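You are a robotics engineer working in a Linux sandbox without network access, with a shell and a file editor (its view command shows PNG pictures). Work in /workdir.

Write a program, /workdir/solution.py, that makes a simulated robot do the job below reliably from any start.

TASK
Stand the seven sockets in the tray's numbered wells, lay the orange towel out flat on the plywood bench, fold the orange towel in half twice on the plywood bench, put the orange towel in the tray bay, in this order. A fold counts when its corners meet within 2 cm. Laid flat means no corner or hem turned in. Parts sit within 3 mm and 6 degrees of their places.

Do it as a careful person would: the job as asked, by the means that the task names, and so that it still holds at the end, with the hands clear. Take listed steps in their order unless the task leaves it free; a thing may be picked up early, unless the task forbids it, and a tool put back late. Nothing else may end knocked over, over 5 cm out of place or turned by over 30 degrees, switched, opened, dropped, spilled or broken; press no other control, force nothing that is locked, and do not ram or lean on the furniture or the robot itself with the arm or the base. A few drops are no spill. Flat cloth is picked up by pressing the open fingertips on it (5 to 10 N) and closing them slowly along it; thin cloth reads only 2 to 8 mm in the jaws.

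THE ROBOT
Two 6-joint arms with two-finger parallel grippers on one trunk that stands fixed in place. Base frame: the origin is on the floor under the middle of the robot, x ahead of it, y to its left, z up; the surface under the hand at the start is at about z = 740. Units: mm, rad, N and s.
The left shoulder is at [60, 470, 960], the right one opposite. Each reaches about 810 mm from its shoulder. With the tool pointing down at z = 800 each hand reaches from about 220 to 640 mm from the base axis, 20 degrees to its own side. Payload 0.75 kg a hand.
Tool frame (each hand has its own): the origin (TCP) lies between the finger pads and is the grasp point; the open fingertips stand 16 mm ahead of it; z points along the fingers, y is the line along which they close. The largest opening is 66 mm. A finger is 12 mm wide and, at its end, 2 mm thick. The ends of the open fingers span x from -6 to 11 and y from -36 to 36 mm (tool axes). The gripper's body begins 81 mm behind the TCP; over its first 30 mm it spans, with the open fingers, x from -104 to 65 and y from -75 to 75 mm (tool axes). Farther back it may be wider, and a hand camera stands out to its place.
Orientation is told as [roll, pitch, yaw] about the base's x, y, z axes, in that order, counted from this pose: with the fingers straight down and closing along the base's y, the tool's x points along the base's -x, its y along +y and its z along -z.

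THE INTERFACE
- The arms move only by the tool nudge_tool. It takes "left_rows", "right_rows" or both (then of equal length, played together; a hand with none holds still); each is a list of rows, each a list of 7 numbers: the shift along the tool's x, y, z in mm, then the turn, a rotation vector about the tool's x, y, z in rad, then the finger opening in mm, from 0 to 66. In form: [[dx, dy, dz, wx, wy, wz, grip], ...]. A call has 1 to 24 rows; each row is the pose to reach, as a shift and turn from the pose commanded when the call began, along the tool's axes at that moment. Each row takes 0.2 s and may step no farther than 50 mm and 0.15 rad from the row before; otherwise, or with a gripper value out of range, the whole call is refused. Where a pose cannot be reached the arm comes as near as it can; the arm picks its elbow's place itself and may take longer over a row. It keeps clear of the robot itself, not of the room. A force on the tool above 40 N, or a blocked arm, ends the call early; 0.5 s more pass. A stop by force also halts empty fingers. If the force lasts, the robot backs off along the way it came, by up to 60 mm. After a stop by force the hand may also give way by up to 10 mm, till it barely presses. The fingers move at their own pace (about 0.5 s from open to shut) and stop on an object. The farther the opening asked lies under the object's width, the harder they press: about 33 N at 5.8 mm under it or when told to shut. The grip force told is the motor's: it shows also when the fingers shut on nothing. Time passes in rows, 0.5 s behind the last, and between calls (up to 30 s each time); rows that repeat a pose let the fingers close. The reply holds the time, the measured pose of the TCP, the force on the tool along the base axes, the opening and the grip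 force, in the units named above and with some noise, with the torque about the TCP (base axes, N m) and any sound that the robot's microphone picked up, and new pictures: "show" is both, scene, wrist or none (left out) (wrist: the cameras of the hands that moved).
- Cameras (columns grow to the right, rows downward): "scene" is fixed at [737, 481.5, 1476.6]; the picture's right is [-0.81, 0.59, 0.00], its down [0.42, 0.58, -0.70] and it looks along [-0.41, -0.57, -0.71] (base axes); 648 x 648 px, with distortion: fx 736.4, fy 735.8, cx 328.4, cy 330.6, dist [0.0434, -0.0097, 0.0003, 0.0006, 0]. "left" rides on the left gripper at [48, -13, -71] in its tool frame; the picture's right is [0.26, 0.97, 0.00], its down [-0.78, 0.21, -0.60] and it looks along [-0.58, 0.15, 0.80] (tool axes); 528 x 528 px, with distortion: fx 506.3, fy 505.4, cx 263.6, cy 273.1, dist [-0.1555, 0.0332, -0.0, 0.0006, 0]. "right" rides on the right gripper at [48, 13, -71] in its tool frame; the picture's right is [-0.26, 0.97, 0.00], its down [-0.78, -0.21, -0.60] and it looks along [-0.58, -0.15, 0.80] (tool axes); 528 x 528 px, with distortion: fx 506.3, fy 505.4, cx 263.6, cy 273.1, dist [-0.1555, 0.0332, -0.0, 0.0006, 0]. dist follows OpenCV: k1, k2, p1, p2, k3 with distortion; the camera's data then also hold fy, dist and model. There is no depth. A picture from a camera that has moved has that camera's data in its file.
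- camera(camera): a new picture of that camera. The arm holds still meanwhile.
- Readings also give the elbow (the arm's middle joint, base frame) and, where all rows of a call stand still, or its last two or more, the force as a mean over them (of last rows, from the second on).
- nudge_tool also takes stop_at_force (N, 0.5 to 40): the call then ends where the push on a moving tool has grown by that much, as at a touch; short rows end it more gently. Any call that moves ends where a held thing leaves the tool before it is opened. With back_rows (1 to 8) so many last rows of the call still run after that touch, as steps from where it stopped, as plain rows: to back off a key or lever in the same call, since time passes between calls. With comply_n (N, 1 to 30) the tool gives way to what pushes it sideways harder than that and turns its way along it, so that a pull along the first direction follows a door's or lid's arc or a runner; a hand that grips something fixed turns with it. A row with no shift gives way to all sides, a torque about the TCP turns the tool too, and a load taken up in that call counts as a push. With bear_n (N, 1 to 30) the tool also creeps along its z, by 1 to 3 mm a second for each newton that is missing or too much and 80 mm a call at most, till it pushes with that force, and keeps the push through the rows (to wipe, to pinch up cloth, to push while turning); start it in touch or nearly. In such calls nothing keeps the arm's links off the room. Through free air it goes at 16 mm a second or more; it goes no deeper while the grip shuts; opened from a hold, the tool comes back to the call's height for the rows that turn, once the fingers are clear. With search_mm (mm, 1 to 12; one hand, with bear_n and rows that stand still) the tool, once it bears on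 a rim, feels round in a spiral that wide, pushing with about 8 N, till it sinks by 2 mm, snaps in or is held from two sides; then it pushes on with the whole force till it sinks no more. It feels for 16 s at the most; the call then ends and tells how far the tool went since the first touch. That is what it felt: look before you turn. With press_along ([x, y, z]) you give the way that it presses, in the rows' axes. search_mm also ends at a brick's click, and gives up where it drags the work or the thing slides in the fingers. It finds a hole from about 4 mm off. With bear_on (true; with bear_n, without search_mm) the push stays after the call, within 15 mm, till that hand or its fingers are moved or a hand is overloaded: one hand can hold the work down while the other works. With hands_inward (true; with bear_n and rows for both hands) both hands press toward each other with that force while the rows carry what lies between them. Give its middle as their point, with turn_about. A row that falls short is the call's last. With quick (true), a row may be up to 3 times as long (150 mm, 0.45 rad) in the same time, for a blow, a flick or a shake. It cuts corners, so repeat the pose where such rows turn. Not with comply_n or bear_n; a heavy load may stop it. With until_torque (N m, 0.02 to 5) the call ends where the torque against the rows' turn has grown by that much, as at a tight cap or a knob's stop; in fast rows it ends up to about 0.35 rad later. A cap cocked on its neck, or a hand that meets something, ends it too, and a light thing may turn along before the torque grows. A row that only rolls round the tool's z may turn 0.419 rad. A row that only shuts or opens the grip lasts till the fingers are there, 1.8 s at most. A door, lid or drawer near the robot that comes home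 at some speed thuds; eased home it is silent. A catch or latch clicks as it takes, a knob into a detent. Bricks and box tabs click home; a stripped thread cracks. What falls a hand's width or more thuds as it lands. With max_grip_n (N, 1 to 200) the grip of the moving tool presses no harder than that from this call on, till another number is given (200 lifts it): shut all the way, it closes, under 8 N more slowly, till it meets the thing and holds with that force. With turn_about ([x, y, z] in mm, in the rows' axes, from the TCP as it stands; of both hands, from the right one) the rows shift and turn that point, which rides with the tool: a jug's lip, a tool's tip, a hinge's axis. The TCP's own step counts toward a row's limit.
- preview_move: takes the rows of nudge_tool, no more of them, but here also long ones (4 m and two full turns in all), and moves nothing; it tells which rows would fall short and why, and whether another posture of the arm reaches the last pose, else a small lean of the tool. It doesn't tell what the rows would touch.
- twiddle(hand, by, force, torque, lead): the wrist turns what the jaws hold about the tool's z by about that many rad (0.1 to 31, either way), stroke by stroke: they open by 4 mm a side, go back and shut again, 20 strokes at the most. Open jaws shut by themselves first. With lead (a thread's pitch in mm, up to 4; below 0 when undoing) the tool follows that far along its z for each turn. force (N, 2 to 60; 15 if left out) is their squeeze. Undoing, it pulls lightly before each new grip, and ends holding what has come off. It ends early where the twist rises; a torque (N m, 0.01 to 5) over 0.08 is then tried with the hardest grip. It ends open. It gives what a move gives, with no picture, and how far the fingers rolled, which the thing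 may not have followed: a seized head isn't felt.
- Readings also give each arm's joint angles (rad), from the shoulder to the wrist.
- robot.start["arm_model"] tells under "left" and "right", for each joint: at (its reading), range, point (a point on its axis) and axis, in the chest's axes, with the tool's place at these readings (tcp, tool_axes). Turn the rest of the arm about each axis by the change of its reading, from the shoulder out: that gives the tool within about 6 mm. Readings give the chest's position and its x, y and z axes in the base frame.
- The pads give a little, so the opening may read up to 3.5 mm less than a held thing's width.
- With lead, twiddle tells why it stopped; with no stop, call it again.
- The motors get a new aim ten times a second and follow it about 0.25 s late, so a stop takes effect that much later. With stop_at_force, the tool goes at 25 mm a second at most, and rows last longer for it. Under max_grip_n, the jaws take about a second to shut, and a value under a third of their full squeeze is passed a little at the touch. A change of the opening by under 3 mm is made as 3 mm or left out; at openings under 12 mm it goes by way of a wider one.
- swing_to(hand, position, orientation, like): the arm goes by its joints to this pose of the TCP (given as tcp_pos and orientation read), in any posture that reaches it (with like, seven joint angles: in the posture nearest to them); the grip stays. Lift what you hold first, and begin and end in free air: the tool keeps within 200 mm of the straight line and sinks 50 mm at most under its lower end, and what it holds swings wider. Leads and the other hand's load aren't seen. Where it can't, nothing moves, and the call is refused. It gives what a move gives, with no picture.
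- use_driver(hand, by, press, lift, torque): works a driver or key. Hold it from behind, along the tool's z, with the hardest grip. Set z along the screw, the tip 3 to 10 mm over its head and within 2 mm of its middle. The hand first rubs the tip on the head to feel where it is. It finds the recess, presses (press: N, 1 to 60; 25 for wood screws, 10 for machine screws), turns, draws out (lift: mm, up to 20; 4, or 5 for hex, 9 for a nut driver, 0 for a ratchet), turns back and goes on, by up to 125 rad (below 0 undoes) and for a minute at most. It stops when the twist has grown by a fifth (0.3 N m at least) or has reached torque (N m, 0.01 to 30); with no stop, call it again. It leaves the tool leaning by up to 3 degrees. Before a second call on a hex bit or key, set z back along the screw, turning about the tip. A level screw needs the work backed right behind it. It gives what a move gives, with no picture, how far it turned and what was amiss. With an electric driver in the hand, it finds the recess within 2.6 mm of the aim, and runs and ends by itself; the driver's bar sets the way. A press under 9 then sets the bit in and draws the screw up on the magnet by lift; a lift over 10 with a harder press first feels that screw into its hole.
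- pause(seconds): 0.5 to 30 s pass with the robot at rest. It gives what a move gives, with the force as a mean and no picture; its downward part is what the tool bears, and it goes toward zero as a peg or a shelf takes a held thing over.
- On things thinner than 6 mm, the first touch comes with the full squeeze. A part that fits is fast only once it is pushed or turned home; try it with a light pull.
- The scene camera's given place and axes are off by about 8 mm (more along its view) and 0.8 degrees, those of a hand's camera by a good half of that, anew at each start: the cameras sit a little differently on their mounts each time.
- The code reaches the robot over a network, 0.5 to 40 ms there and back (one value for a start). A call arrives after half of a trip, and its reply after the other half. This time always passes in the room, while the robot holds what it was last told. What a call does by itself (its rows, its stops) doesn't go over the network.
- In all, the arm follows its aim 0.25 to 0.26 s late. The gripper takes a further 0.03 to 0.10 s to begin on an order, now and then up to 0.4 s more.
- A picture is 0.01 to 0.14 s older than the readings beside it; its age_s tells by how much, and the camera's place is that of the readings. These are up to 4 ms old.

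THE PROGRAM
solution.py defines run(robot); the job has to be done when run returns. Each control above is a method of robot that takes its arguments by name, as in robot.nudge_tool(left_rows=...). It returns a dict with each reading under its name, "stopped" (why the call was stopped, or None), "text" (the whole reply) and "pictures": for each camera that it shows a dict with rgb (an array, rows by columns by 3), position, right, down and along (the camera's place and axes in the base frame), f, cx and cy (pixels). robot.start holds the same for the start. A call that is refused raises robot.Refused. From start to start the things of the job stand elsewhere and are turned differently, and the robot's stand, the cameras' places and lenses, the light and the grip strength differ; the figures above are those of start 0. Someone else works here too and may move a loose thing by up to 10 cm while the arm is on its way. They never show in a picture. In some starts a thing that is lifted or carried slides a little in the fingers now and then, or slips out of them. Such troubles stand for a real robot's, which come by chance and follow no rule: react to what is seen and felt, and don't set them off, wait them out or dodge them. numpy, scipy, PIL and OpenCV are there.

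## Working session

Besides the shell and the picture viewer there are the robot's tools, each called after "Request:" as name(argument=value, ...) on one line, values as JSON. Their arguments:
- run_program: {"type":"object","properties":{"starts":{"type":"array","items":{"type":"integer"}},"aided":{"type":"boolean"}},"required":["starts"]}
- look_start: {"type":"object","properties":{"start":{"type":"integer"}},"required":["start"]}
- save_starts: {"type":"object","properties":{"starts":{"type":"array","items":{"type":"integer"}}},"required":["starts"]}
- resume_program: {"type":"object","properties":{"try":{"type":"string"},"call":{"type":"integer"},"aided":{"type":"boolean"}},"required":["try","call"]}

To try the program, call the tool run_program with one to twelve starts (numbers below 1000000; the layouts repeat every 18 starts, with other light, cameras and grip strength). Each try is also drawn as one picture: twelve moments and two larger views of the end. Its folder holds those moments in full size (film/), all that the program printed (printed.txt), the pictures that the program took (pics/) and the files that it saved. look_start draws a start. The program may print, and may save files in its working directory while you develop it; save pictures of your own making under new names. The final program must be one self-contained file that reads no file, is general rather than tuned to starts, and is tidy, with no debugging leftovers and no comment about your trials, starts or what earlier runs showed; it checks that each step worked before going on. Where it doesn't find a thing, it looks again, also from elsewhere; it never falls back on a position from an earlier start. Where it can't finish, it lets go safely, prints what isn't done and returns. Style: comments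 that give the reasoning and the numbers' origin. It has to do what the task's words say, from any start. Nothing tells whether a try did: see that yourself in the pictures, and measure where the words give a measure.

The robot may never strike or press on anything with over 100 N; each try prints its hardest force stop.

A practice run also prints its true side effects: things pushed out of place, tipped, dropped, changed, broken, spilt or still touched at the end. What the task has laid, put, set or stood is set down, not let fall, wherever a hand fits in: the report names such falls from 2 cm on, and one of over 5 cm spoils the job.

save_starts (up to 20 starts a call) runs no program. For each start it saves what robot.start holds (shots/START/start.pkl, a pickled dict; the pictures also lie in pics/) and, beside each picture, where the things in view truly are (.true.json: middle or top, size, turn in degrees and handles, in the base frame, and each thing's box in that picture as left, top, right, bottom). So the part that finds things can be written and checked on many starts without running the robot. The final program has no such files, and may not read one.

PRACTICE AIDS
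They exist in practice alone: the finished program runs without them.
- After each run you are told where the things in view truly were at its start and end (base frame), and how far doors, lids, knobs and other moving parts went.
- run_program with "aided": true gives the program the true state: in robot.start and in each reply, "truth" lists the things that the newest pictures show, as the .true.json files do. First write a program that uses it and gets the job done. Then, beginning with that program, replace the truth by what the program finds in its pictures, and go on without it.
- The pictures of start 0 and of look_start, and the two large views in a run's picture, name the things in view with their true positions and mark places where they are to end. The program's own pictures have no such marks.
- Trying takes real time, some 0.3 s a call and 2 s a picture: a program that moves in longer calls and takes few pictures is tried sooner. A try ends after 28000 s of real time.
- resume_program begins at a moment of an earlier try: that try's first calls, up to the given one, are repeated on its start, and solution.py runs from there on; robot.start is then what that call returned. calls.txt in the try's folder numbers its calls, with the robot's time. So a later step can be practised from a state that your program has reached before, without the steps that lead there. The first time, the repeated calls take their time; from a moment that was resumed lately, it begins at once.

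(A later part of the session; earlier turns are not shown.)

View /tmp/o.png

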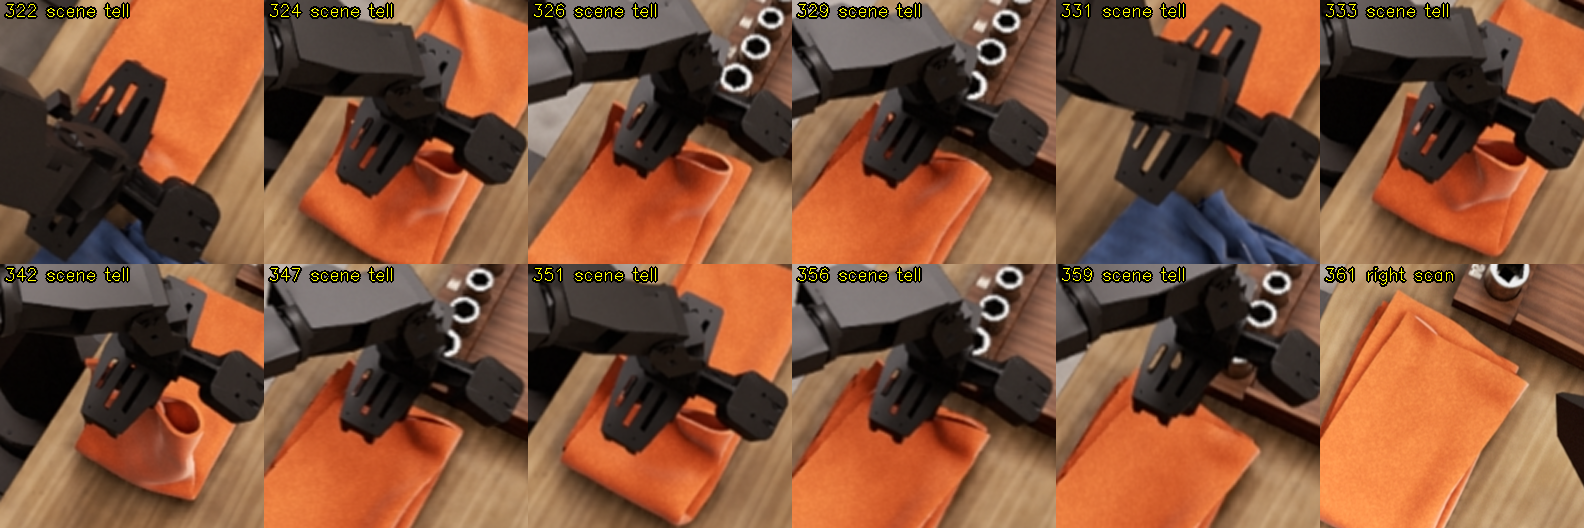

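```bash
cd /workdir && cat src/e_sockets.py
```

```text
# ======================================================================================
# Sockets
# ======================================================================================

# Outer diameter and height of each size, measured in pictures; a well is 1.8 mm wider.
DIAMETER = dict(zip(SIZES, (16.2, 18.8, 21.7, 24.7, 27.5, 31.1, 34.5)))
HEIGHT = dict(zip(SIZES, (37.0, 38.0, 39.0, 40.0, 42.0, 43.0, 45.0)))
CHAMFER, WELL_DEPTH = 1.0, 14.2
# Fingertips over the socket's foot. A deep grasp keeps the socket from pivoting on the pads,
# and still brings it to within 4 mm of the well's floor.
GRASP_HEIGHT = 12.0
TRAVEL = BENCH + 70.0       # clears seated sockets (53 mm over the bench) and the heap of cloth
SURE = 0.52                 # edge agreement: sockets reach 0.6 to 0.8, clutter 0.4


class Socket:
    """A socket's size and pose: the middle of its foot, and axes whose z points to its mouth."""

    def __init__(self, size, foot, axes=np.eye(3), score=0.0):
        self.size, self.foot, self.axes, self.score = size, np.array(foot, float), axes, score
        self.radius, self.height = DIAMETER[size] / 2, HEIGHT[size]

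    @property
    def top(self):
        return self.foot + self.height * self.axes[:, 2]

    @property
    def tilt(self):
        return float(np.arccos(np.clip(self.axes[2, 2], -1, 1)))

    def body(self):
        """Points round the foot and the mouth."""
        ring = self.radius * np.array([heading(angle) for angle in np.arange(12) * np.pi / 6]) @ self.axes.T
        return np.vstack([self.foot + ring, self.top + ring])

    def distance(self, points):
        """How far points lie outside the socket."""
        local = (points - self.foot) @ self.axes
        return np.maximum(np.linalg.norm(local[..., :2], axis=-1) - self.radius,
                          np.abs(local[..., 2] - self.height / 2) - self.height / 2)

    def grasp(self, yaw, lean):
        """The tool's pose, with yaw and lean in the socket's own axes, that centres it on the pads."""
        axes = tool_axes(yaw, lean)
        ahead = np.clip(11 * np.tan(lean), 5.5 - self.radius, self.radius - 5.5) - 1.5
        tip = (GRASP_HEIGHT + 7 * np.sin(abs(lean))) * UP + ahead * heading(yaw)
        return self.foot + self.axes @ (tip - TIP * axes[:, 2]), self.axes @ axes

    def carried(self, old, new):
        """This socket after the hand that holds it has gone from one pose to another."""
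        spin = new[1] @ old[1].T
        return Socket(self.size, new[0] + spin @ (self.foot - old[0]), spin @ self.axes, self.score)

    def outline(self, eye):
        """The edges that show from eye, about the middle of the mouth: points and directions."""
        r, h, c = self.radius, self.height, CHAMFER
        sight = self.axes.T @ (eye - self.top)
        angle = np.arange(36) * np.pi / 18
        out, along = np.c_[np.cos(angle), np.sin(angle), 0 * angle], np.c_[-np.sin(angle), np.cos(angle), 0 * angle]
        near = out @ sight > r
        edges = [(r * out - c * UP, along, (out + UP) @ sight > r), (r * out - h * UP, along, near | (sight[2] < -h))]
        if sight[2] > 0:
            flat = np.pi / 3 * (np.arange(36) // 6)
            side = np.c_[-np.sin(flat), np.cos(flat), 0 * flat]
            slide = (np.arange(36) % 6 - 2.5)[:, None] / 6
            edges += [((r - c) * out, along, ...),
                      (self.size / 2 * (np.cross(side, UP) + slide * side), side, ...)]
        if norm(sight[:2]) > 1.5 * r:
            for graze in np.array([-1, 1]) * np.arccos(r / norm(sight[:2])):
                line = r * heading(bearing(sight) + graze) - np.linspace(0.15, 0.95, 9)[:, None] * h * UP
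                edges.append((line, np.tile(UP, (9, 1)), ...))
        return tuple(np.vstack([edge[k][edge[2]] for edge in edges]) @ self.axes.T for k in (0, 1))

    def fitted(self, view, shifts, turns=(), blurs=(0.8, 0.55, 0.4, 0.28, 0.25, 0.25), count=300):
        """The pose nearby whose edges run best along those in the picture.

        shifts and turns list the ways in which the pose is unsure, each as long as the doubt.
        Polished steel mirrors its surroundings, so only the edges' direction counts, not their
        sign. The search draws poses at random and closes in on the best (cross-entropy method),
        in a picture blurred by fewer millimetres in each round.
        """
        random = np.random.default_rng(0)
        ways = np.array([[*shift, 0, 0, 0] for shift in shifts] + [[0, 0, 0, *spin] for spin in turns])
        mean, spread, socket = np.zeros(len(ways) + 1), np.diag([1.0] * len(ways) + [0.6]), self
        for blur in blurs:
            points, along = socket.outline(view.pos)
            draws = random.normal(size=(count, len(mean))) @ spread.T
            draws[0] = 0
            steps = draws[:, :-1] @ ways + np.outer(draws[:, -1], np.r_[0, 0, 0, socket.axes[:, 2]])
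            spins = Rotation.from_rotvec(steps[:, 3:]).as_matrix()
            # Only the hexagon shows a turn about the axis; the silhouette must not turn with it.
            tilts = Rotation.from_rotvec(draws[:, :-1] @ ways[:, 3:]).as_matrix()
            inner = (np.linalg.norm(points, axis=1) < self.radius - CHAMFER - 0.01)[None, :, None]
            moved, ahead = (np.where(inner, p @ spins.swapaxes(1, 2), p @ tilts.swapaxes(1, 2))
                            + socket.top + steps[:, None, :3] for p in (points, points + 0.3 * along))
            pixels = blur * view.focal[0] / norm(self.top - view.pos)
            scores = view.agreement(moved, ahead, 2 ** (np.clip(round(2 * np.log2(pixels)), -1, 6) / 2))
            order = np.argsort(0.002 * ((mean + draws)[:, :-1] ** 2).sum(1) - scores)[:count // 10]
            weights = np.linspace(1, 0.1, len(order)) ** 2
            best = np.average(draws[order], 0, weights)
            spread = np.linalg.cholesky(1.2 * np.cov(draws[order].T, aweights=weights) + 0.04 * spread @ spread.T)
            mean, step = mean + best, np.average(steps[order], 0, weights)
            axes = turn(step[3:]) @ socket.axes
            socket = Socket(self.size, socket.top + step[:3] - self.height * axes[:, 2], axes, scores[order[0]])
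        return socket


def spot_standing(view, tray, near, reach):
    """The upright sockets that a picture shows on the bench round a point.

    Rings of each size are tried all over the picture, rectified at the height of the mouths;
    the best places are then fitted with the whole outline of the sizes that come into question.
    """
    grid, level = Grid(near[:2] - reach, near[:2] + reach, 0.8), BENCH + HEIGHT[17]
    flat = view.rectified(grid, level)
    edges = flat.edges(1.2) * flat.free
    offset = (np.indices((53, 53)).T - 26) @ [1, 1j] * grid.step
    scores = []
    for size in SIZES:
        rings = sum(np.exp(-((np.abs(offset) - radius) / 0.9) ** 2) for radius in (DIAMETER[size] / 2 - 0.3, 0.53 * size))
        kernel = rings * np.exp(2j * np.angle(offset)) / rings.sum()
        scores.append(sum(cv2.filter2D(part(edges).astype(np.float32), -1, part(kernel)) for part in (np.real, np.imag)))
    found = []
    for index in peaks(np.max(scores, 0) * (tray.distance(grid.points(level)) > 4), 10, 0.25)[:10]:
        pixel, likely = view.project(at(grid.place(index), level)), np.argmax([score[index] for score in scores])
        guesses = [Socket(size, at(view.hit(pixel, BENCH + HEIGHT[size]), BENCH)) for size in SIZES[max(likely - 1, 0):likely + 3]]
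        best = max((guess.fitted(view, np.diag([1, 1, 0.5]), count=200) for guess in guesses), key=lambda fit: fit.score)
        if best.score > SURE:
            found.append(best)
    return found


class SocketWork(Cell):
    """Finds the sockets and stands each in its well."""

    def __init__(self, robot):
        super().__init__(robot)
        self.loose = []         # sockets known to be outside their wells
        self.seated = set()     # sizes seen standing in their wells
        self.cloth = []         # points of the bench seen covered by the towel

    def in_well(self, size):
        return Socket(size, self.tray.well(size) - WELL_DEPTH * UP)

    def obstacles(self, without=None):
        return [s for s in self.loose if s is not without] + [self.in_well(size) for size in self.seated]

    # ---- finding ----

    def remember(self, sockets):
        """Note sightings; of two at one place the surer stands."""
        for socket in sockets:
            same = [s for s in self.loose if norm(s.foot + s.top - socket.foot - socket.top) < 30]
            if all(socket.score > s.score for s in same):
                self.loose = [s for s in self.loose if s not in same] + [socket]

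    def survey(self, first=None):
        """Look down on the bench, place after place, until all loose sockets are found."""
        strip = [self.tray.place(-170, y, 30) for y in (130, -30, -190, -350)]
        wider = [self.tray.place(x, y, 30) for x, y in ((-190, 270), (-200, 50), (-200, -110), (-60, -260), (-150, -480),
                                                        (30, 0), (-30, 230), (80, -260), (60, -450))]
        self.loose, self.cloth = [], []
        for target in ([] if first is None else [at(first, BENCH + 30)]) + strip + wider:
            arm = self.look_down(target, 330)
            if arm:
                view = self.look(arm)
                self.remember(spot_standing(view, self.tray, target, 190))
                places = Grid(target - 190, target + 190, 6).points(BENCH + 10)
                orange, seen = view.resample(places, view.orange(self.tray))
                self.cloth += list(places[seen & (orange > 0.5)])
                dbg("survey", target, [(s.size, s.foot[:2].round(1), round(s.score, 2)) for s in self.loose])  #DBG
            if len(self.loose) + len(self.seated) >= len(SIZES):
                return

    def close_look(self, arm, socket):
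        """The socket as seen from just behind the grasp, or None if it is no longer there."""
        view = self.look(arm)
        seen = spot_standing(view, self.tray, socket.foot, 45)
        seen = [s for s in seen if norm(s.foot - socket.foot) < 12]
        return max(seen, key=lambda s: s.score, default=None)

    # ---- planning ----

    def best_grasp(self, arm, socket, lean, spare, others):
        """Cost, yaw and pose of the roomiest grasp with this lean."""
        best = (np.inf, None, None)
        for yaw in np.arange(48) * np.pi / 24:
            pos, axes = socket.grasp(yaw, lean)
            if axes[2, 2] < -0.6 and arm.reaches(pos, axes) and arm.reaches(pos + 70 * UP, axes, 10):
                cost = 0.5 * abs(arm.angles(pos, axes)[5])
                if cost < best[0]:
                    room = self.clearance((pos, axes), 2 * socket.radius + spare, others, self.cloth)
                    cost += 0.12 * max(8 - room, 0) ** 2
                    best = min(best, (cost, yaw, (pos, axes)), key=lambda option: option[0])
        return best

    def plan(self, socket, goal):
        """The cheapest way to make socket into goal: cost, arm, and the tool's pose at both."""
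        others, best = self.obstacles(socket), (np.inf, None, None, None)
        for lean in np.arange(0, 0.61, 0.1):
            for arm in self.arms:
                if 8 * lean ** 2 < best[0]:
                    start, end = (self.best_grasp(arm, s, lean, spare, others) for s, spare in ((socket, 14), (goal, 10)))
                    best = min(best, (start[0] + end[0] + 8 * lean ** 2, arm, start[2], end[2]), key=lambda option: option[0])
        return best

    def stopover(self, socket):
        """A free place on the bench from which the socket can go on to its well."""
        places = [self.tray.place(x, y - self.tray.pos[1], 0) for x in (-205, -180) for y in range(-150, 151, 25)]
        for foot in sorted(places, key=lambda place: abs(place[1])):
            goal = Socket(socket.size, foot)
            if all(s.distance(foot + 10 * UP) > goal.radius + 18 for s in self.obstacles(socket)):
                if self.plan(socket, goal)[0] + self.plan(goal, self.in_well(socket.size))[0] < 10:
                    return goal
        return None

    # ---- handling ----

    def pick(self, arm, socket, pose):
        """Grasp the socket; True if the fingers' gap fits its size (the pads give by 3.5 mm)."""
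        miss = self.creep(arm, pose, pose[1][:, 2], (42, 22, 8, 0), grip=2 * socket.radius + 14)
        for _ in range(2):
            if norm(miss) > 2.5:
                miss = self.creep(arm, pose, UP, (0,))
        dbg("pick miss", miss)  #DBG
        if norm(miss) < 5:
            self.set_grip(arm, 0, rows=2)
            if -4.0 < arm.gap - 2 * socket.radius < 0.5:
                return True
        self.let_go(arm, 2 * socket.radius + 14)
        return False

    def let_go(self, arm, opening):
        """Open the fingers and draw them back along their length."""
        self.set_grip(arm, opening, rows=2)
        pos, axes = arm.goal
        self.move(arm, (pos + axes[:, 2] * 70 / axes[2, 2], axes), step=18)

    def look_in_hand(self, arm, expected):
        """Measure how the socket sits in the fingers. Returns it, or None, and the picture."""
        view, (x, y, z) = self.look(arm), arm.pose[1].T
        bare = view.placed(view.pos, view.axes)
        bare.free = np.ones_like(view.free)
        held = expected.fitted(bare, [2 * x, 1.5 * y, 2 * z], [0.03 * x, 0.06 * y])
        if held.score < 0.6:        # it has slid or pivoted on the pads
            guesses = [Socket(held.size, arm.tip + turn(pivot * y) @ (expected.foot - arm.tip) + slide * z, turn(pivot * y) @ expected.axes)
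                       for slide in (-4, 0, 5, 10, 15) for pivot in (-0.4, -0.2, 0, 0.2, 0.4)]
            held = max((guess.fitted(bare, [3 * x, 1.5 * y, 3 * z], [0.03 * x, 0.1 * y], (1.2, 0.8, 0.55, 0.4, 0.28), 200)
                        for guess in guesses), key=lambda fit: fit.score)
        held = held.fitted(bare, [0.5 * x, 0.4 * y, 0.5 * z], [0.012 * x, 0.02 * y], (0.28, 0.25, 0.2, 0.2))
        dbg("in hand", held.score, "foot", arm.pose[1].T @ (held.foot - arm.tip), "change", arm.pose[1].T @ (held.foot - expected.foot), np.degrees(held.tilt))  #DBG
        return held if held.score > SURE else None, view

    def follow_tray(self, view, hidden):
        """Correct the tray's place by a close picture; False if it is not about where it was."""
        for socket in hidden:
            view.hide(socket.body(), 4)
        fitted, _, agree = fit_to_tray(view, self.tray, (14, 9, 6, 4, 3), [0.002, 0.002, 0.012, 3, 3, 0.5])
        if agree < 14:
            return False
        back = view.axes.T @ fitted.axes
        pivot = self.tray.well(hidden[0].size)
        moved = Tray(0, 0, self.tray.yaw + turn_vector(back)[2])
        moved.pos[:2] = (view.pos + back @ (pivot - fitted.pos) - moved.axes @ self.tray.local(pivot))[:2]
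        dbg("tray", agree, moved.well(hidden[0].size) - pivot, np.degrees(moved.yaw - self.tray.yaw))  #DBG
        self.tray = moved
        return True

    def sink(self, arm, held, axes):
        """Feel the held socket into its well with the tool turned to axes; True once it is in.

        Every move leaves the wrist about a millimetre off, which is all the play there is. So
        the foot is kept pressed on the rim by some 3 N (the arm yields 1 mm to a newton) and
        steered by the readings, in a widening spiral, until it sinks. Harder, it would pivot
        between the pads or drag the tray.
        """
        well, (pos, now) = self.tray.well(held.size), arm.pose
        hold = now.T @ (held.foot - pos)
        enough = min(WELL_DEPTH, (axes @ (TIP * UP - hold))[2] - 5.5 * abs(axes[2, 0])) - 3
        self.creep(arm, (well + 2 * UP - axes @ hold, axes), -UP, (32, 18, 8, 3, 0))
        lag, push, last = (arm.goal[0] - arm.pose[0])[2], 3.0, -np.inf
        for step in range(18):
            pos, now = arm.pose
            miss = well - pos - now @ hold
            dbg("   sink", step, miss)  #DBG
            if miss[2] > enough:
                return True
            if miss[2] > 2:     # inside: the wall steers, and only its friction has to be overcome
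                push, steer = push + 1.5 if miss[2] < last + 1 else 3.5, 0.3 * miss
            else:
                push, steer = 3.0, 0.8 * (miss + 0.16 * max(step - 5, 0) * heading(2.0 * step))
            if push > 9:
                break
            last = miss[2]
            self.play({arm: [(at(arm.goal[0] + steer, pos[2] + lag - push), arm.goal[1])]})
        return False

    def seat(self, arm, held, pose):
        """Bring the held socket over its well and stand it there. False if it is lost or will not go in."""
        axes = pose[1]
        for _ in range(5):
            hold = arm.pose[1].T @ (held.foot - arm.pose[0])
            # Looking from behind the grasp shows the well's rim beside the socket's foot.
            over = self.tray.well(held.size) - axes @ hold + axes[:, 2] * (TRAVEL - 3 - BENCH - TRAY_ROW_TOP) / axes[2, 2]
            before = arm.pose
            self.move(arm, (at(arm.goal[0], max(arm.goal[0][2], over[2] + 8)), arm.goal[1]), (over + 8 * UP, axes), (over, axes), step=30)
            if arm.gap < held.radius:
                return False
            held, view = self.look_in_hand(arm, held.carried(before, arm.pose))
            if held is None:
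                return False
            self.follow_tray(view, [held] + self.obstacles())
            before = arm.pose
            axes = turn(np.cross(held.axes[:, 2], UP)) @ before[1]
            if self.sink(arm, held, axes):
                self.let_go(arm, 2 * held.radius + 10)
                return True
            held = held.carried(before, arm.pose)
        return False

    def set_down(self, arm, held, goal, pose):
        """Put the held socket on the bench."""
        before = arm.pose
        over = pose[0] + (TRAVEL - BENCH) * UP
        self.move(arm, (at(arm.goal[0], over[2]), arm.goal[1]), (over, pose[1]), step=30)
        if arm.gap > held.radius:
            held = self.look_in_hand(arm, held.carried(before, arm.pose))[0] or held.carried(before, arm.pose)
            axes = turn(np.cross(held.axes[:, 2], goal.axes[:, 2])) @ arm.pose[1]
            self.creep(arm, (goal.foot - axes @ arm.pose[1].T @ (held.foot - arm.pose[0]), axes), -UP, (30, 12, 3, -2))
            self.let_go(arm, 2 * held.radius + 14)
            self.loose.append(goal)

    def check_well(self, arm, size):
        """True if the hand's camera shows the socket standing on the floor of its well."""
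        self.set_grip(arm, OPEN)
        view, wanted = self.look(arm), self.in_well(size)
        seen = wanted.fitted(view, np.diag([1.5, 1.5, 2]), 0.03 * np.eye(3)[:2])
        dbg("check", size, seen.score, seen.top - wanted.top, np.degrees(seen.tilt))  #DBG
        return seen.score > 0.45 and norm(seen.top - wanted.top) < 3

    def transfer(self, socket):
        """Take one socket a step nearer to its well. False if things are not as believed."""
        for _ in range(3):
            goal = self.in_well(socket.size)
            cost, arm, start, end = self.plan(socket, goal)
            if cost > 6:
                goal = self.stopover(socket) or goal
                cost, arm, start, end = self.plan(socket, goal)
            dbg("TRANSFER", socket.size, socket.foot, "to", goal.foot, cost, arm and arm.name)  #DBG
            if arm is None:
                return False
            self.park(self.other(arm))
            self.travel(arm, (start[0] + start[1][:, 2] * 62 / start[1][2, 2], start[1]), grip=OPEN)
            seen = self.close_look(arm, socket)
            dbg("close", seen and (seen.size, seen.foot - socket.foot, seen.score))  #DBG
            if seen is None:
                return False
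            self.loose.remove(socket)
            if seen.size == socket.size and norm(seen.foot - socket.foot) < 4:
                break
            self.loose.append(seen)
            socket = seen
        else:
            return False
        if not self.pick(arm, seen, (start[0] + at(seen.foot - socket.foot, 0), start[1])):
            return False
        if self.tray.distance(goal.foot) > 0:
            self.set_down(arm, seen, goal, end)
            return goal in self.loose
        if self.seat(arm, seen, end) and self.check_well(arm, seen.size):
            self.seated.add(seen.size)
            return True
        return False

    def stand_sockets(self):
        self.survey()
        for _ in range(4 * len(SIZES)):
            if len(self.seated) == len(SIZES):
                return
            if not self.loose:
                break
            # The roomiest first: each one gone makes room for the rest.
            socket = min(self.loose, key=lambda s: self.plan(s, self.in_well(s.size))[0])
            if not self.transfer(socket):
                self.survey(socket.foot)
        raise Stuck(f"sockets not in their wells: {sorted(set(SIZES) - self.seated)}")
```

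```bash
cd /workdir && sed -n 1,110p src/c_tray.py; cat dev/t10.py
```

```text
# ======================================================================================
# The tray, and calibration on it
# ======================================================================================

# The tray, measured in pictures. Its frame lies on the bench under its middle, with x from
# the row of wells to the bay and y towards the smallest well.
SIZES = (11, 13, 15, 17, 19, 22, 24)
TRAY_HALF = np.array([135.0, 145.0])
TRAY_WALL_TOP, TRAY_ROW_TOP, TRAY_FLOOR, TRAY_WALL = 40.0, 22.2, 8.0, 8.0
TRAY_ROW_END, WELL_X, LABEL_X = -77.0, -99.0, -126.0
BAY_X, BAY_HALF = 25.0, np.array([101.5, 137.0])
WELL_Y = dict(zip(SIZES, (120.7, 89.55, 55.5, 18.5, -21.5, -64.65, -111.25)))
WELL_RADIUS = dict(zip(SIZES, (8.8, 10.1, 11.6, 13.1, 14.6, 16.3, 18.0)))


class Tray:
    """Where the tray stands."""

    def __init__(self, x, y, yaw):
        self.pos, self.yaw, self.axes = np.array([x, y, BENCH]), yaw, turn(yaw * UP)

    def place(self, *local):
        return self.pos + self.axes @ np.array(local, float)

    def local(self, points):
        return (np.asarray(points) - self.pos) @ self.axes

    def well(self, size):
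        return self.place(WELL_X, WELL_Y[size], TRAY_ROW_TOP)

    def distance(self, points):
        """How far points lie outside the tray, seen from above (below 0: inside)."""
        over = np.abs((np.asarray(points)[..., :2] - self.pos[:2]) @ self.axes[:2, :2]) - TRAY_HALF
        return np.linalg.norm(np.maximum(over, 0), axis=-1) + np.minimum(over.max(-1), 0)

    def corners(self):
        return np.array([self.place(x * TRAY_HALF[0], y * TRAY_HALF[1], z * (TRAY_WALL_TOP if x > 0 else TRAY_ROW_TOP))
                         for x in (-1, 1) for y in (-1, 1) for z in (0, 1)]
                        + [self.place(TRAY_ROW_END, y * TRAY_HALF[1], TRAY_WALL_TOP) for y in (-1, 1)])

    def rims(self, sizes, count=24):
        outline = Outline()
        for size in sizes:
            outline.circle(self.well(size), WELL_RADIUS[size], count)
        return outline

    def silhouette(self, eye):
        """The tray's edges against the bench: a side's foot if the side shows, else its top."""
        (x, y), eye, outline = TRAY_HALF, self.local(eye), Outline()
        sides = [((-x, -y), (-x, y), (1, 0), TRAY_ROW_TOP, 30), ((x, -y), (x, y), (-1, 0), TRAY_WALL_TOP, 30)]
        for s in (-1, 1):
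            sides += [((-x, s * y), (TRAY_ROW_END - 10, s * y), (0, -s), TRAY_ROW_TOP, 6),
                      ((TRAY_ROW_END, s * y), (x, s * y), (0, -s), TRAY_WALL_TOP, 22)]
        for a, b, inward, top, count in sides:
            z = 0.0 if (eye[:2] - a) @ inward < 0 else top
            outline.line(self.place(*a, z), self.place(*b, z), self.axes @ at(inward, 0), count, 0.04)
        return outline


def match_row(view, near, reach, yaws, scales=(1.0,), filled=()):
    """Search a rectified picture for the dark wells and the white numbers beside them.

    Returns the three best matches, each as its score, the tray and the scale it appears at:
    the row also resembles itself when shifted by one well.
    """
    grid = Grid(near[:2] - reach - 162, near[:2] + reach + 162, 1.5)
    grey, seen = view.resample(grid.points(BENCH + TRAY_ROW_TOP), np.log(view.grey() + 0.15))
    seen = seen.astype(np.float32)
    grey = seen * (grey - cv2.GaussianBlur(grey * seen, (0, 0), 9) / (cv2.GaussianBlur(seen, (0, 0), 9) + 1e-3))
    grey = np.clip(grey, -0.6, 0.6)
    half = int(160 / grid.step)
    trials, scores = [(yaw, scale) for yaw in yaws for scale in scales], []
    for yaw, scale in trials:
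        pattern = np.zeros((2 * half + 1, 2 * half + 1), np.float32)
        for size in SIZES:
            radius = WELL_RADIUS[size]
            spots = [] if size in filled else [(WELL_X, radius + 5, 0.7), (WELL_X, radius, -1.0)]
            for x, spot, value in spots + [(LABEL_X, 10, -0.5), (LABEL_X, 6, 1.5)]:
                i, j, _ = 16 * (half + turn(yaw * UP) @ [x - WELL_X, WELL_Y[size], 0] * scale / grid.step)
                cv2.circle(pattern, (int(j), int(i)), int(16 * spot * scale / grid.step), value, -1, cv2.LINE_8, 4)
        scores.append(cv2.matchTemplate(grey, pattern, cv2.TM_CCORR) / np.abs(pattern).sum())
    best, which, matches = np.max(scores, 0), np.argmax(scores, 0), []
    for index in peaks(best, int(18 / grid.step))[:3]:
        yaw, scale = trials[which[index]]
        middle = grid.place(np.add(index, half)) - WELL_X * heading(yaw)[:2]
        matches.append((float(best[index]), Tray(*middle, yaw), scale))
    return matches


def fit_to_tray(view, tray, reaches, spread, wells=SIZES):
    """Move the camera until the tray's edges fall on those in its picture.

    spread is how far the camera may be off, as a turn about the row's middle and a shift.
    Returns the view, the information on these six and the number of edge points that agree.
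    """
    grey, redness, pivot = view.grey(), view.redness(), tray.well(17)
    rims, step = tray.rims(wells), np.zeros(6)
    for reach in reaches:
        current = view.moved(step, pivot)
        sides = tray.silhouette(current.pos)
        found = [rims.seek(current, grey, reach), sides.seek(current, redness, reach)]
        good = np.r_[found[0][2] > 0.08, found[1][2] > 0.04]
        points = np.vstack([rims.points, sides.points])[good]
        pixels, normals = (np.vstack([f[k] for f in found])[good] for k in (0, 1))
        # Edges of hue are softer than the wells' rims and lean towards their darker side.
        trust = np.r_[np.ones(len(rims.points)), np.full(len(sides.points), 0.6)][good]

        def misses(s):
            return ((view.moved(s, pivot).project(points) - pixels) * normals).sum(1) * trust
        step, left, information = robust_fit(misses, step, np.asarray(spread, float), max(reach / 2.5, 1.0))
def experiment(robot):
    if robot.start['t'] < 1:
        c = Job(robot); c.calibrate()
        try: c.stand_sockets()
        except Stuck as e: dbg('STUCK', e)
        c.park(*c.arms); checkpoint(c, 'sockets'); c.look_scene(); report_sockets(c)
    else:
        c = restore(robot, Job); c.random = np.random.default_rng(0)
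    global ROUNDS; ROUNDS = 11
    try: c.handle_towel()
    except Stuck as e: dbg('STUCK', e)
    c.park(*c.arms); tell(c, 'END'); report_sockets(c)
```

```bash
cd /workdir/runs && sed -n '/TRANSFER 15/,/SOCKETS/p' 036_start13/log.txt | sed 's/\.0\([],]\)/\1/g; s/array//g; s/  */ /g' | grep -v "survey" | cut -c1-170 | head -48
```

```text
[93 138s] TRANSFER 15 [306. 153.2 740. ] to [405.6 131.2 748. ] 2.88 left
[94 143s] mv r tip [ 334.8 -401. 1015.2] goal-p [-1. 2.1 -0.7] rot [-0.3 -0.3 -0.1] F [ 0.9 0.2 -0.2] gap 65.60 
[95 145s] mv l tip [299.5 164.9 819.9] goal-p [-3.9 1.8 -3.7] rot [ 0.7 0.5 -0.3] F [0.2 0.1 1.4] gap 66.00 
[96 145s] close (15, ([-0.7, 0.9, 0.2]), np.float64(0.6782727193742105))
[97 147s] mv l tip [297.1 162.3 794.2] goal-p [-2.2 2. -3.6] rot [ 0.8 0.2 -0.2] F [-0.1 0.4 1.1] gap 36.00 
[98 148s] mv l tip [300.1 160.1 774.9] goal-p [ 0. -0.1 -3.4] rot [ 0.2 -0.3 -0.2] F [-1.4 2.2 1.6] gap 36.00 
[99 149s] mv l tip [305.3 154.5 761.9] goal-p [-0.2 -0.1 -3.6] rot [0.2 0.1 0.2] F [-1.7 0.7 2. ] gap 36.00 
[100 150s] mv l tip [305.2 153.2 754.2] goal-p [ 1.1 -0.7 -3.6] rot [0.3 0.1 0.2] F [0.1 0.7 2.3] gap 36.00 
[100 150s] pick miss [-1.2 0.5 0.1]
[101 151s] mv l tip [305.7 153.1 754.2] goal-p [ 0.7 -0.6 -3.6] rot [0.2 0.3 0.3] F [-1.3 1.1 1.9] gap 21.10 
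[102 153s] mv l tip [356.6 147.1 831.3] goal-p [ 39.6 -7.3 -10.3] rot [0.2 0. 3.2] F [-0.9 1.2 0.6] gap 0.00 stopped in row 6 (left hand): the held thing left the tool; t
[103 156s] mv l tip [ 306.5 139.1 1000.2] goal-p [ 2.5 -1.2 -1.9] rot [-0.1 0.7 0.3] F [-2.7 2.9 -0.6] gap 66.00 
[105 159s] mv l tip [ 330.4 198.5 1000.4] goal-p [ 2. 0.4 -1.5] rot [ 0.2 0.1 -0. ] F [-2. 1.7 -0.3] gap 66.00 
[107 163s] mv l tip [ 328.5 57.1 1001.2] goal-p [ 0.9 -2.3 -2.5] rot [-0.5 0.1 0.1] F [-2. 3.3 -0.2] gap 66.00 
[109 166s] mv l tip [ 331.6 399. 1012.6] goal-p [ 1.9 -0.4 1.9] rot [ 0.7 -0.5 -0.2] F [2.8 0.2 0.7] gap 66.00 
[110 169s] mv r tip [ 341.9 -104.3 999.5] goal-p [ 0.3 1. -2.6] rot [ 0. -0.3 -0.1] F [-4.4 -3.9 -2.5] gap 65.60 
[112 172s] mv r tip [ 342.8 -274.5 993.2] goal-p [-2.1 3.4 4.2] rot [ 0.3 -1.2 0.2] F [4. 1.9 0. ] gap 65.60 
[114 175s] mv r tip [ 333.3 -399.3 1017. ] goal-p [ 0.4 0.5 -2.5] rot [-0.2 -0.9 0.1] F [1.3 0. 0.6] gap 65.60 
[115 177s] mv l tip [312.3 340.8 999.9] goal-p [ 1.2 -2.3 -1.1] rot [0.5 0.2 0. ] F [-3. 0.8 0.3] gap 66.00 
[117 180s] mv l tip [ 307.8 110.5 1001.8] goal-p [-1.1 -1.1 -3.4] rot [ 0.3 0.2 -0. ] F [-2.9 2.7 -1.3] gap 66.00 
[119 184s] mv l tip [ 333.1 400.1 1013.4] goal-p [ 0.4 -1.4 1.1] rot [ 0.3 -0.5 0.1] F [ 2. -0.2 1.3] gap 66.00 
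[120 186s] mv r tip [305.1 -53.8 996.7] goal-p [-2.1 4.8 0.1] rot [0.2 0.1 0.1] F [-3.4 -2.7 -0.8] gap 65.60 
[122 189s] mv r tip [ 439.5 -199.7 993.9] goal-p [-1.1 4. 2.9] rot [ 0.4 -1.1 0.2] F [-1.2 -0.4 -1.6] gap 65.60 
[124 193s] mv r tip [ 366. -399.7 993.8] goal-p [-3.1 -2.7 3.5] rot [-0.3 -0.9 0.2] F [ 3.1 -0.1 -1.6] gap 65.60 
[126 196s] mv r tip [ 333.9 -399.6 1015.7] goal-p [-0.1 0.8 -1.3] rot [-0.6 -0.8 0.2] F [1.6 0.8 0.7] gap 65.60 
[127 201s] mv l tip [541.6 83.8 999. ] goal-p [ 0.1 -4.7 -0.1] rot [-0.1 -0.1 -0.3] F [-4.4 3.4 -1.3] gap 66.00 
[129 204s] mv l tip [470.3 305.3 991.7] goal-p [0.9 0.4 7.3] rot [ 0.3 -1. -0.3] F [ 4.4 -1. 0.4] gap 66.00 
[131 209s] mv l tip [ 334.2 398.4 1013.8] goal-p [-0.6 0.2 0.7] rot [ 0.8 -0.2 -0.6] F [2.8 0.4 0.1] gap 66.00 
[132 214s] mv r tip [ 589.4 -195.8 994. ] goal-p [-1.2 7.4 3. ] rot [ 0.2 -0.8 0.1] F [-4. -2.9 -1.3] gap 65.60 
[134 217s] mv r tip [ 563.4 -380.6 986.8] goal-p [-1.3 5.4 10.3] rot [-0.3 -1.7 0.6] F [ 5.5 -0.7 0.4] gap 65.60 
[135 217s] TRANSFER 24 [ 307.9 -125.1 739.8] to [406.8 -35.5 748. ] 2.90 left
[136 225s] mv r tip [ 336.7 -400.5 1016.6] goal-p [-2.9 1.7 -2.1] rot [-0.7 -0.5 0.6] F [2. 0. 0.3] gap 65.60 
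[137 228s] mv l tip [ 302.2 -107. 817. ] goal-p [-0. -1.7 -1.1] rot [-0.5 0.4 -0.1] F [-2.4 4.4 -0.2] gap 66.00 
[138 228s] close (24, ([ 1.2, -0.1, 0.1]), np.float64(0.7290772992424753))
[139 230s] mv l tip [ 306.1 -117.1 794.4] goal-p [-0.6 0.1 -1.6] rot [-0.8 0.3 -0.1] F [-1.7 5.7 0.8] gap 49.00 
[140 231s] mv l tip [ 307.6 -121.5 778.5] goal-p [-0.5 0.6 -5. ] rot [-0.1 0.6 0.1] F [-0.8 1.4 1.7] gap 49.00 
[141 232s] mv l tip [ 309.3 -124.7 758.3] goal-p [-1. 0.6 -1.8] rot [-0.4 0.4 -0. ] F [-2.7 5.6 1.2] gap 49.00 
[142 232s] mv l tip [ 309.4 -125.8 753.9] goal-p [-0.7 -0.6 -1.8] rot [-0.7 0.2 -0.1] F [-2.4 4.9 0.4] gap 49.00 
[142 232s] pick miss [-0.3 1.2 0. ]
[143 234s] mv l tip [ 309.5 -126.4 753. ] goal-p [-0.8 -0. -0.9] rot [-0.7 0.3 0. ] F [-1.9 3.2 1.5] gap 33.70 
[144 236s] mv l tip [401.2 -18.3 804.2] goal-p [-1. -5.7 15.8] rot [-1.8 -0.8 -0.1] F [ 3. -4.7 -3.2] gap 33.70 
[145 236s] in hand 0.79 foot [ 3.7 0.6 13.1] change [-1.3 0.5 1. ] 0.91
[146 237s] mv l tip [405.7 -38.3 823. ] goal-p [-0.3 -3.4 2.7] rot [-0.8 -0.1 -0.2] F [-2.7 4.5 -1. ] gap 33.70 
[147 238s] mv l tip [406. -39.7 799.8] goal-p [ 0. 0.4 -1.2] rot [-0.2 0.1 -0.2] F [-1. -0.1 -1.2] gap 33.70 
[148 239s] mv l tip [406.7 -35.3 785.9] goal-p [-0.4 -0. -1.3] rot [-0.2 0.1 -0.1] F [ 0.5 0.2 -0.7] gap 33.70 
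[149 240s] mv l tip [406.8 -34.8 780.9] goal-p [-0.9 -0.9 -1.3] rot [-0.4 0.1 -0.1] F [ 0.2 0.1 -1.6] gap 33.70 
[150 241s] mv l tip [406.4 -34.4 776.1] goal-p [-1.1 -2.1 0.3] rot [-0.8 -0.1 -0. ] F [-0.6 2.1 -0.9] gap 33.70 
[150 241s] sink 0 [-0.1 -1.4 -0.3]
```

```bash
cd /workdir/runs && sed -n '1,/SOCKETS/p' 036_start14/log.txt | sed 's/\.0\([],]\)/\1/g; s/array//g; s/  */ /g' | grep -v "survey\|   sink" | grep -v "   mv.*gap [0-9.]* *$" | cut -c1-170 | head -80
```

```text
[1 2s] mv l tip [ 333.9 397.8 1014.1] goal-p [-0.3 0.9 0.4] rot [ 0.4 -0.4 -0.2] F [ 0.7 -0.7 0.8] gap 66.00 
[1 2s] mv r tip [ 334.4 -397. 1013.1] goal-p [-0.4 -1.7 1.4] rot [-0.4 -0.5 0.3] F [1.8 0.7 0.5] gap 66.00 
[2 2s] tray 0.38 [529. 173. 740.] 0.00
[3 4s] mv l tip [377.5 205.3 908.6] goal-p [ 2. -1.1 -1. ] rot [0.2 0.1 0. ] F [-1.7 1.6 0.1] gap 66.00 
[5 7s] mv l tip [441.4 180.4 930.7] goal-p [ 0.2 0.2 -1.2] rot [0.2 0.2 0.3] F [-4.2 2.9 -0.7] gap 66.00 
[7 10s] mv l tip [380.1 126. 897.7] goal-p [-1. 0.5 5.5] rot [-0.8 -0.8 0.2] F [ 2.5 -2.8 -0.1] gap 66.00 
[9 12s] mv l tip [425.6 148.1 919.7] goal-p [-0.2 0.9 5.6] rot [-0.4 -0.7 0.1] F [ 1.5 -1.6 -0.3] gap 66.00 
[11 18s] mv l tip [335.5 183.5 873.9] goal-p [-1.1 1.6 1.9] rot [-0.1 -0. -0.4] F [ 1.3 -2.1 -0.4] gap 66.00 
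[13 21s] mv l tip [402.1 178.7 922.9] goal-p [ 1.6 0.3 -1.7] rot [0.3 0.2 0.1] F [-2.5 2.4 0.1] gap 66.00 
[15 24s] mv l tip [456.7 298. 870.3] goal-p [0.1 0.8 4.7] rot [-0.1 -0.7 0.1] F [ 3.1 -1.5 -0.7] gap 66.00 
[17 27s] mv l tip [458.7 247.3 908.5] goal-p [-0.5 0.3 4.7] rot [-0.1 -1. -0.2] F [ 2.6 -1.7 -0.6] gap 66.00 
[19 32s] mv l tip [417.9 176.9 927.2] goal-p [-0.4 -0.8 -1.9] rot [0.2 0.1 0.1] F [-2.3 1.7 -1.8] gap 66.00 
[20 33s] mv l tip [417.9 176.9 927.2] goal-p [-0.4 -0.8 -1.9] rot [0.2 0.1 0.1] F [-1.9 2.9 -0.3] gap 66.00 
[22 35s] mv l tip [ 334.6 397.9 1016.1] goal-p [-1. 0.9 -1.6] rot [-0. -0.2 0.1] F [ 1.9 -1.2 0.7] gap 66.00 
[22 35s] fingers left [-7.4 8.7 5.5] 56 0.26
[23 39s] mv r tip [420.4 83.1 927. ] goal-p [-0.6 1.1 -2.9] rot [ 0.1 -0.2 -0. ] F [-1.7 -2.3 0. ] gap 66.00 
[25 44s] mv r tip [265.7 72.7 954.1] goal-p [-0.4 0.4 11. ] rot [ 1.2 -0. 0.4] F [-0.2 0.3 -0.5] gap 66.00 
[27 49s] mv r tip [492.8 -47.2 878. ] goal-p [ 0.2 1.4 -2.5] rot [-0.3 0. 0.2] F [-3.3 -3. 0.3] gap 66.00 
[29 52s] mv r tip [479.7 52.6 914.7] goal-p [ 1.5 0.6 -2.3] rot [-0.2 -0.4 0.1] F [-2.5 -3.5 -0.1] gap 66.00 
[31 57s] mv r tip [ 359.9 -319.3 994.8] goal-p [-0.4 -1.5 2. ] rot [-0.4 -0. -0.3] F [2.7 0. 0.2] gap 66.00 
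[32 58s] mv r tip [ 335.9 -398.2 1013.9] goal-p [-1.8 -0.4 0.6] rot [-0.8 -0.1 -0.5] F [ 2.1 1.1 -0.2] gap 66.00 
[32 58s] fingers right [-11.6 -2.6 1.7] 66 0.41
[32 58s] calibrated [550.9 171.3 740. ] 0.00 [0.8 0.7 0.5 1.7 0.8 0.6 1.3 0.8 0.7 0.5 4.4 1.5 0.8] ['l', 'l', 'l', 'l', 'l', 'l', 'l', 'l', 'l', 'r', 'r', 'r', 'r']
[32 58s] left [ 0.5 0.3 0.1 -2.3 0.4 -1.6] [ 3. -0.5 1. 0.3 0.5 -0.8] [0.4 0.2 0. ]
[32 58s] right [-0.4 -0.2 -0.4 0.6 -0.5 -0.9] [ 4.9 0.5 -1.5 -0.3 -0.5 -1.8] [-0.4 0.2 0. ]
[33 64s] mv l tip [ 381.9 291.1 1011. ] goal-p [ 0.7 -1.3 -1.2] rot [0.1 0.2 0. ] F [-2.8 0.6 -0.9] gap 66.00 
[35 68s] mv l tip [ 377.5 147.3 1007.3] goal-p [-0.9 -0.3 2.7] rot [-0.4 -0.5 0.5] F [ 1.7 -0.8 -0.5] gap 66.00 
[37 72s] mv l tip [ 334.1 397.1 1013.2] goal-p [-0.5 1.7 1.3] rot [ 0.4 -0.3 -0. ] F [ 2.1 -0.9 0.9] gap 66.00 
[38 75s] mv r tip [ 375.2 -21.5 1007.7] goal-p [ 1. 1.9 -1.1] rot [0. 0. 0.3] F [-3.4 -2.6 -1.1] gap 66.00 
[39 75s] TRANSFER 24 [361.9 -94.4 740. ] to [451.9 60.1 748. ] 2.85 left
[40 81s] mv r tip [ 333.9 -397.6 1013.1] goal-p [-0. -0.9 1.4] rot [-0.8 -0.7 0.1] F [ 1.7 -0.1 0.9] gap 66.00 
[41 85s] mv l tip [353.1 -77.2 816.4] goal-p [ 0.3 -1.9 -0.4] rot [-0.8 0.1 -0.1] F [-2.5 4.2 0.6] gap 66.00 
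[42 85s] close (24, ([-1.8, -0.2, -0.5]), np.float64(0.6833349286437141))
[43 86s] mv l tip [355.2 -86.4 793.9] goal-p [ 0. -1. -0.2] rot [-0.5 0.1 -0. ] F [-2.8 2.7 1.4] gap 49.00 
[44 87s] mv l tip [357.4 -90.2 775.1] goal-p [ 0.4 -1.3 -0.2] rot [-0.6 -0.1 0.2] F [-2.1 3.8 1.2] gap 49.00 
[45 88s] mv l tip [359.3 -93.8 762.1] goal-p [ 0.8 -1.6 -0.7] rot [-0.7 -0.2 0.4] F [-2.1 3.7 0.8] gap 49.00 
[46 89s] mv l tip [362.6 -95.9 753.2] goal-p [-0.7 -1.8 0.1] rot [-0.9 -0. 0.1] F [-2.7 4.4 1.1] gap 49.00 
[46 89s] pick miss [ 1.5 0.3 -0.9]
[47 90s] mv l tip [362.7 -97.6 753.2] goal-p [-0.8 -0.2 0.2] rot [-0.5 0.2 0.2] F [-1. 1.2 2.2] gap 34.40 
[48 93s] mv l tip [445.3 70.9 808.8] goal-p [-0. -3. 11.8] rot [-1.3 -1. -0.4] F [ 2.4 -3.2 -3.6] gap 34.40 
[49 93s] in hand 0.80 foot [ 5.5 1.3 13.1] change [-2.4 2.2 1.2] 0.37
[49 93s] tray 24 [-0.3 -0.5 0. ] -0.18
[50 94s] mv l tip [450.7 56.5 821.5] goal-p [ 1.3 -2.4 0.7] rot [-0.3 -0.1 0.2] F [-2.8 3.7 -2.5] gap 34.40 
[51 96s] mv l tip [451.2 57.3 796.3] goal-p [ 1.8 -2.3 0.7] rot [-0.4 -0.3 0.1] F [-1.7 2.3 -1.2] gap 34.40 
[52 96s] mv l tip [452.3 56.4 786.7] goal-p [ 1.3 -1.3 0.3] rot [-0.5 -0.3 -0.1] F [-1.2 2.5 -0.9] gap 34.40 
[53 98s] mv l tip [453.8 54.4 784.2] goal-p [-0.7 1.5 -2.6] rot [0. 0.2 0.1] F [ 0.3 -0.3 -1.4] gap 34.40 
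[54 98s] mv l tip [451.8 57.7 778.1] goal-p [-0.7 1.2 -2.4] rot [0.1 0.2 0.3] F [-0.5 0.9 -1.1] gap 34.40 
[54 98s] sink 0 [-0. -0.2 -1.8]
[55 99s] mv l tip [451.8 57.6 775.5] goal-p [-0.7 1.1 -2.8] rot [0.2 0.2 0.2] F [-0.9 -0.4 -1.4] gap 34.40 
[55 99s] sink 1 [-0. -0.1 0.8]
[56 100s] mv l tip [451.9 57.6 773.5] goal-p [-0.9 1. -3.4] rot [0.2 0.2 0.2] F [ 0. -0.4 -1.2] gap 34.40 
[56 100s] sink 2 [-0.1 -0.1 2.8]
[57 101s] mv l tip [451.9 57.7 769.8] goal-p [-0.8 0.8 -2.2] rot [0.2 0.2 0.1] F [ 0.3 0.6 -0.9] gap 34.40 
[57 101s] sink 3 [-0.1 -0.3 6.4]
[58 101s] mv l tip [451.4 58.1 765.5] goal-p [-0.5 0.5 -1.6] rot [-0. 0. 0.1] F [-1.2 1.1 -1.2] gap 34.40 
[58 101s] sink 4 [ 0.4 -0.7 10.7]
[59 102s] mv l tip [451.8 58.2 764.8] goal-p [-0.8 0.3 -0.9] rot [-0.1 0.2 0.3] F [ 0. -0.4 0.2] gap 44.20 
[60 104s] mv l tip [436.9 72.1 823.1] goal-p [-0.5 0.2 10.7] rot [-0.7 -0.7 0.2] F [ 3.6 -4.1 -0.6] gap 44.20 
[61 105s] mv l tip [437.4 73.4 822.7] goal-p [-0.9 -1.1 11.1] rot [-1. -0.5 0.1] F [ 2.3 -2.3 -0.8] gap 66.00 
[62 105s] check 24 0.71 [-1. 1. -1.4] 1.16
[62 105s] TRANSFER 11 [375.6 99.1 739.9] to [452.2 291.6 748. ] 2.86 left
[63 108s] mv l tip [365.2 111.5 817.8] goal-p [-1.2 1.4 -1.8] rot [ 0.2 0.4 -0.2] F [ 1.5 -1.2 0.4] gap 66.00 
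[64 108s] close (11, ([-0.8, 1.4, 0.4]), np.float64(0.7023280322216678))
[65 110s] mv l tip [365.1 110.9 795. ] goal-p [ 1.2 -0.2 -2.7] rot [-0. 0.3 0.1] F [-1.6 1.4 0.9] gap 30.00 
[66 112s] mv l tip [370.6 105.5 774.6] goal-p [ 1.9 -1.1 -2.4] rot [-0.4 0.1 0.5] F [-1.8 1.7 1. ] gap 30.00 
[67 113s] mv l tip [373.8 102.1 761.3] goal-p [ 2. -1.7 -2.1] rot [-0.4 -0.2 0.3] F [-1. 3.2 1.1] gap 30.00 
[68 114s] mv l tip [376.7 99.2 754.5] goal-p [ 0.9 -1.4 -2.6] rot [ 0. -0. 0.3] F [-1.3 1.9 0.8] gap 30.00 
[68 114s] pick miss [ 1.1 -0.3 0.5]
[69 115s] mv l tip [376.9 98.7 754.7] goal-p [ 0.7 -0.9 -2.8] rot [0.1 0. 0.3] F [-2.6 2. -0.5] gap 15.40 
[70 118s] mv l tip [443. 294.4 821.6] goal-p [-0.9 1.6 -0.3] rot [ 0.3 -0.4 0. ] F [ 1.7 -0.7 -0.4] gap 15.40 
[71 118s] in hand 0.79 foot [ 4. 1.1 15. ] change [-2.9 1.4 2.1] 0.76
[71 118s] tray 79 [-0.1 0.5 0. ] 0.21
[72 119s] mv l tip [448.3 294.1 812.4] goal-p [ 2.3 -1.3 -1. ] rot [ 0.3 -0.2 -0.1] F [-2.2 0.7 0.5] gap 15.40 
[73 120s] mv l tip [451.7 290.9 798.5] goal-p [ 1.9 -1. -1.8] rot [ 0.1 -0.5 -0.2] F [-3. 0.7 0.4] gap 15.40 
[74 121s] mv l tip [456.6 288.3 791.2] goal-p [-3.1 1.7 -5.2] rot [ 0.5 0.4 -0.2] F [1.1 0.1 1.4] gap 15.40 
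[75 122s] mv l tip [450.2 289.7 782.8] goal-p [-2. 3. -5.4] rot [0.7 0.3 0.3] F [ 0.8 -1.2 0.2] gap 15.40 
[76 122s] mv l tip [450.2 291.6 778.2] goal-p [-0.8 2.6 -3.9] rot [ 0.5 -0. 0.5] F [-1. -0.1 1.1] gap 15.40 
[76 122s] sink 0 [ 1.3 -0.5 -0.5]
[77 123s] mv l tip [450.4 291.5 777.1] goal-p [-0. 2.3 -5.8] rot [0.6 0.1 0.3] F [-2.7 1.8 6.2] gap 15.40 
[77 123s] sink 1 [ 1. -0.3 0.6]
```

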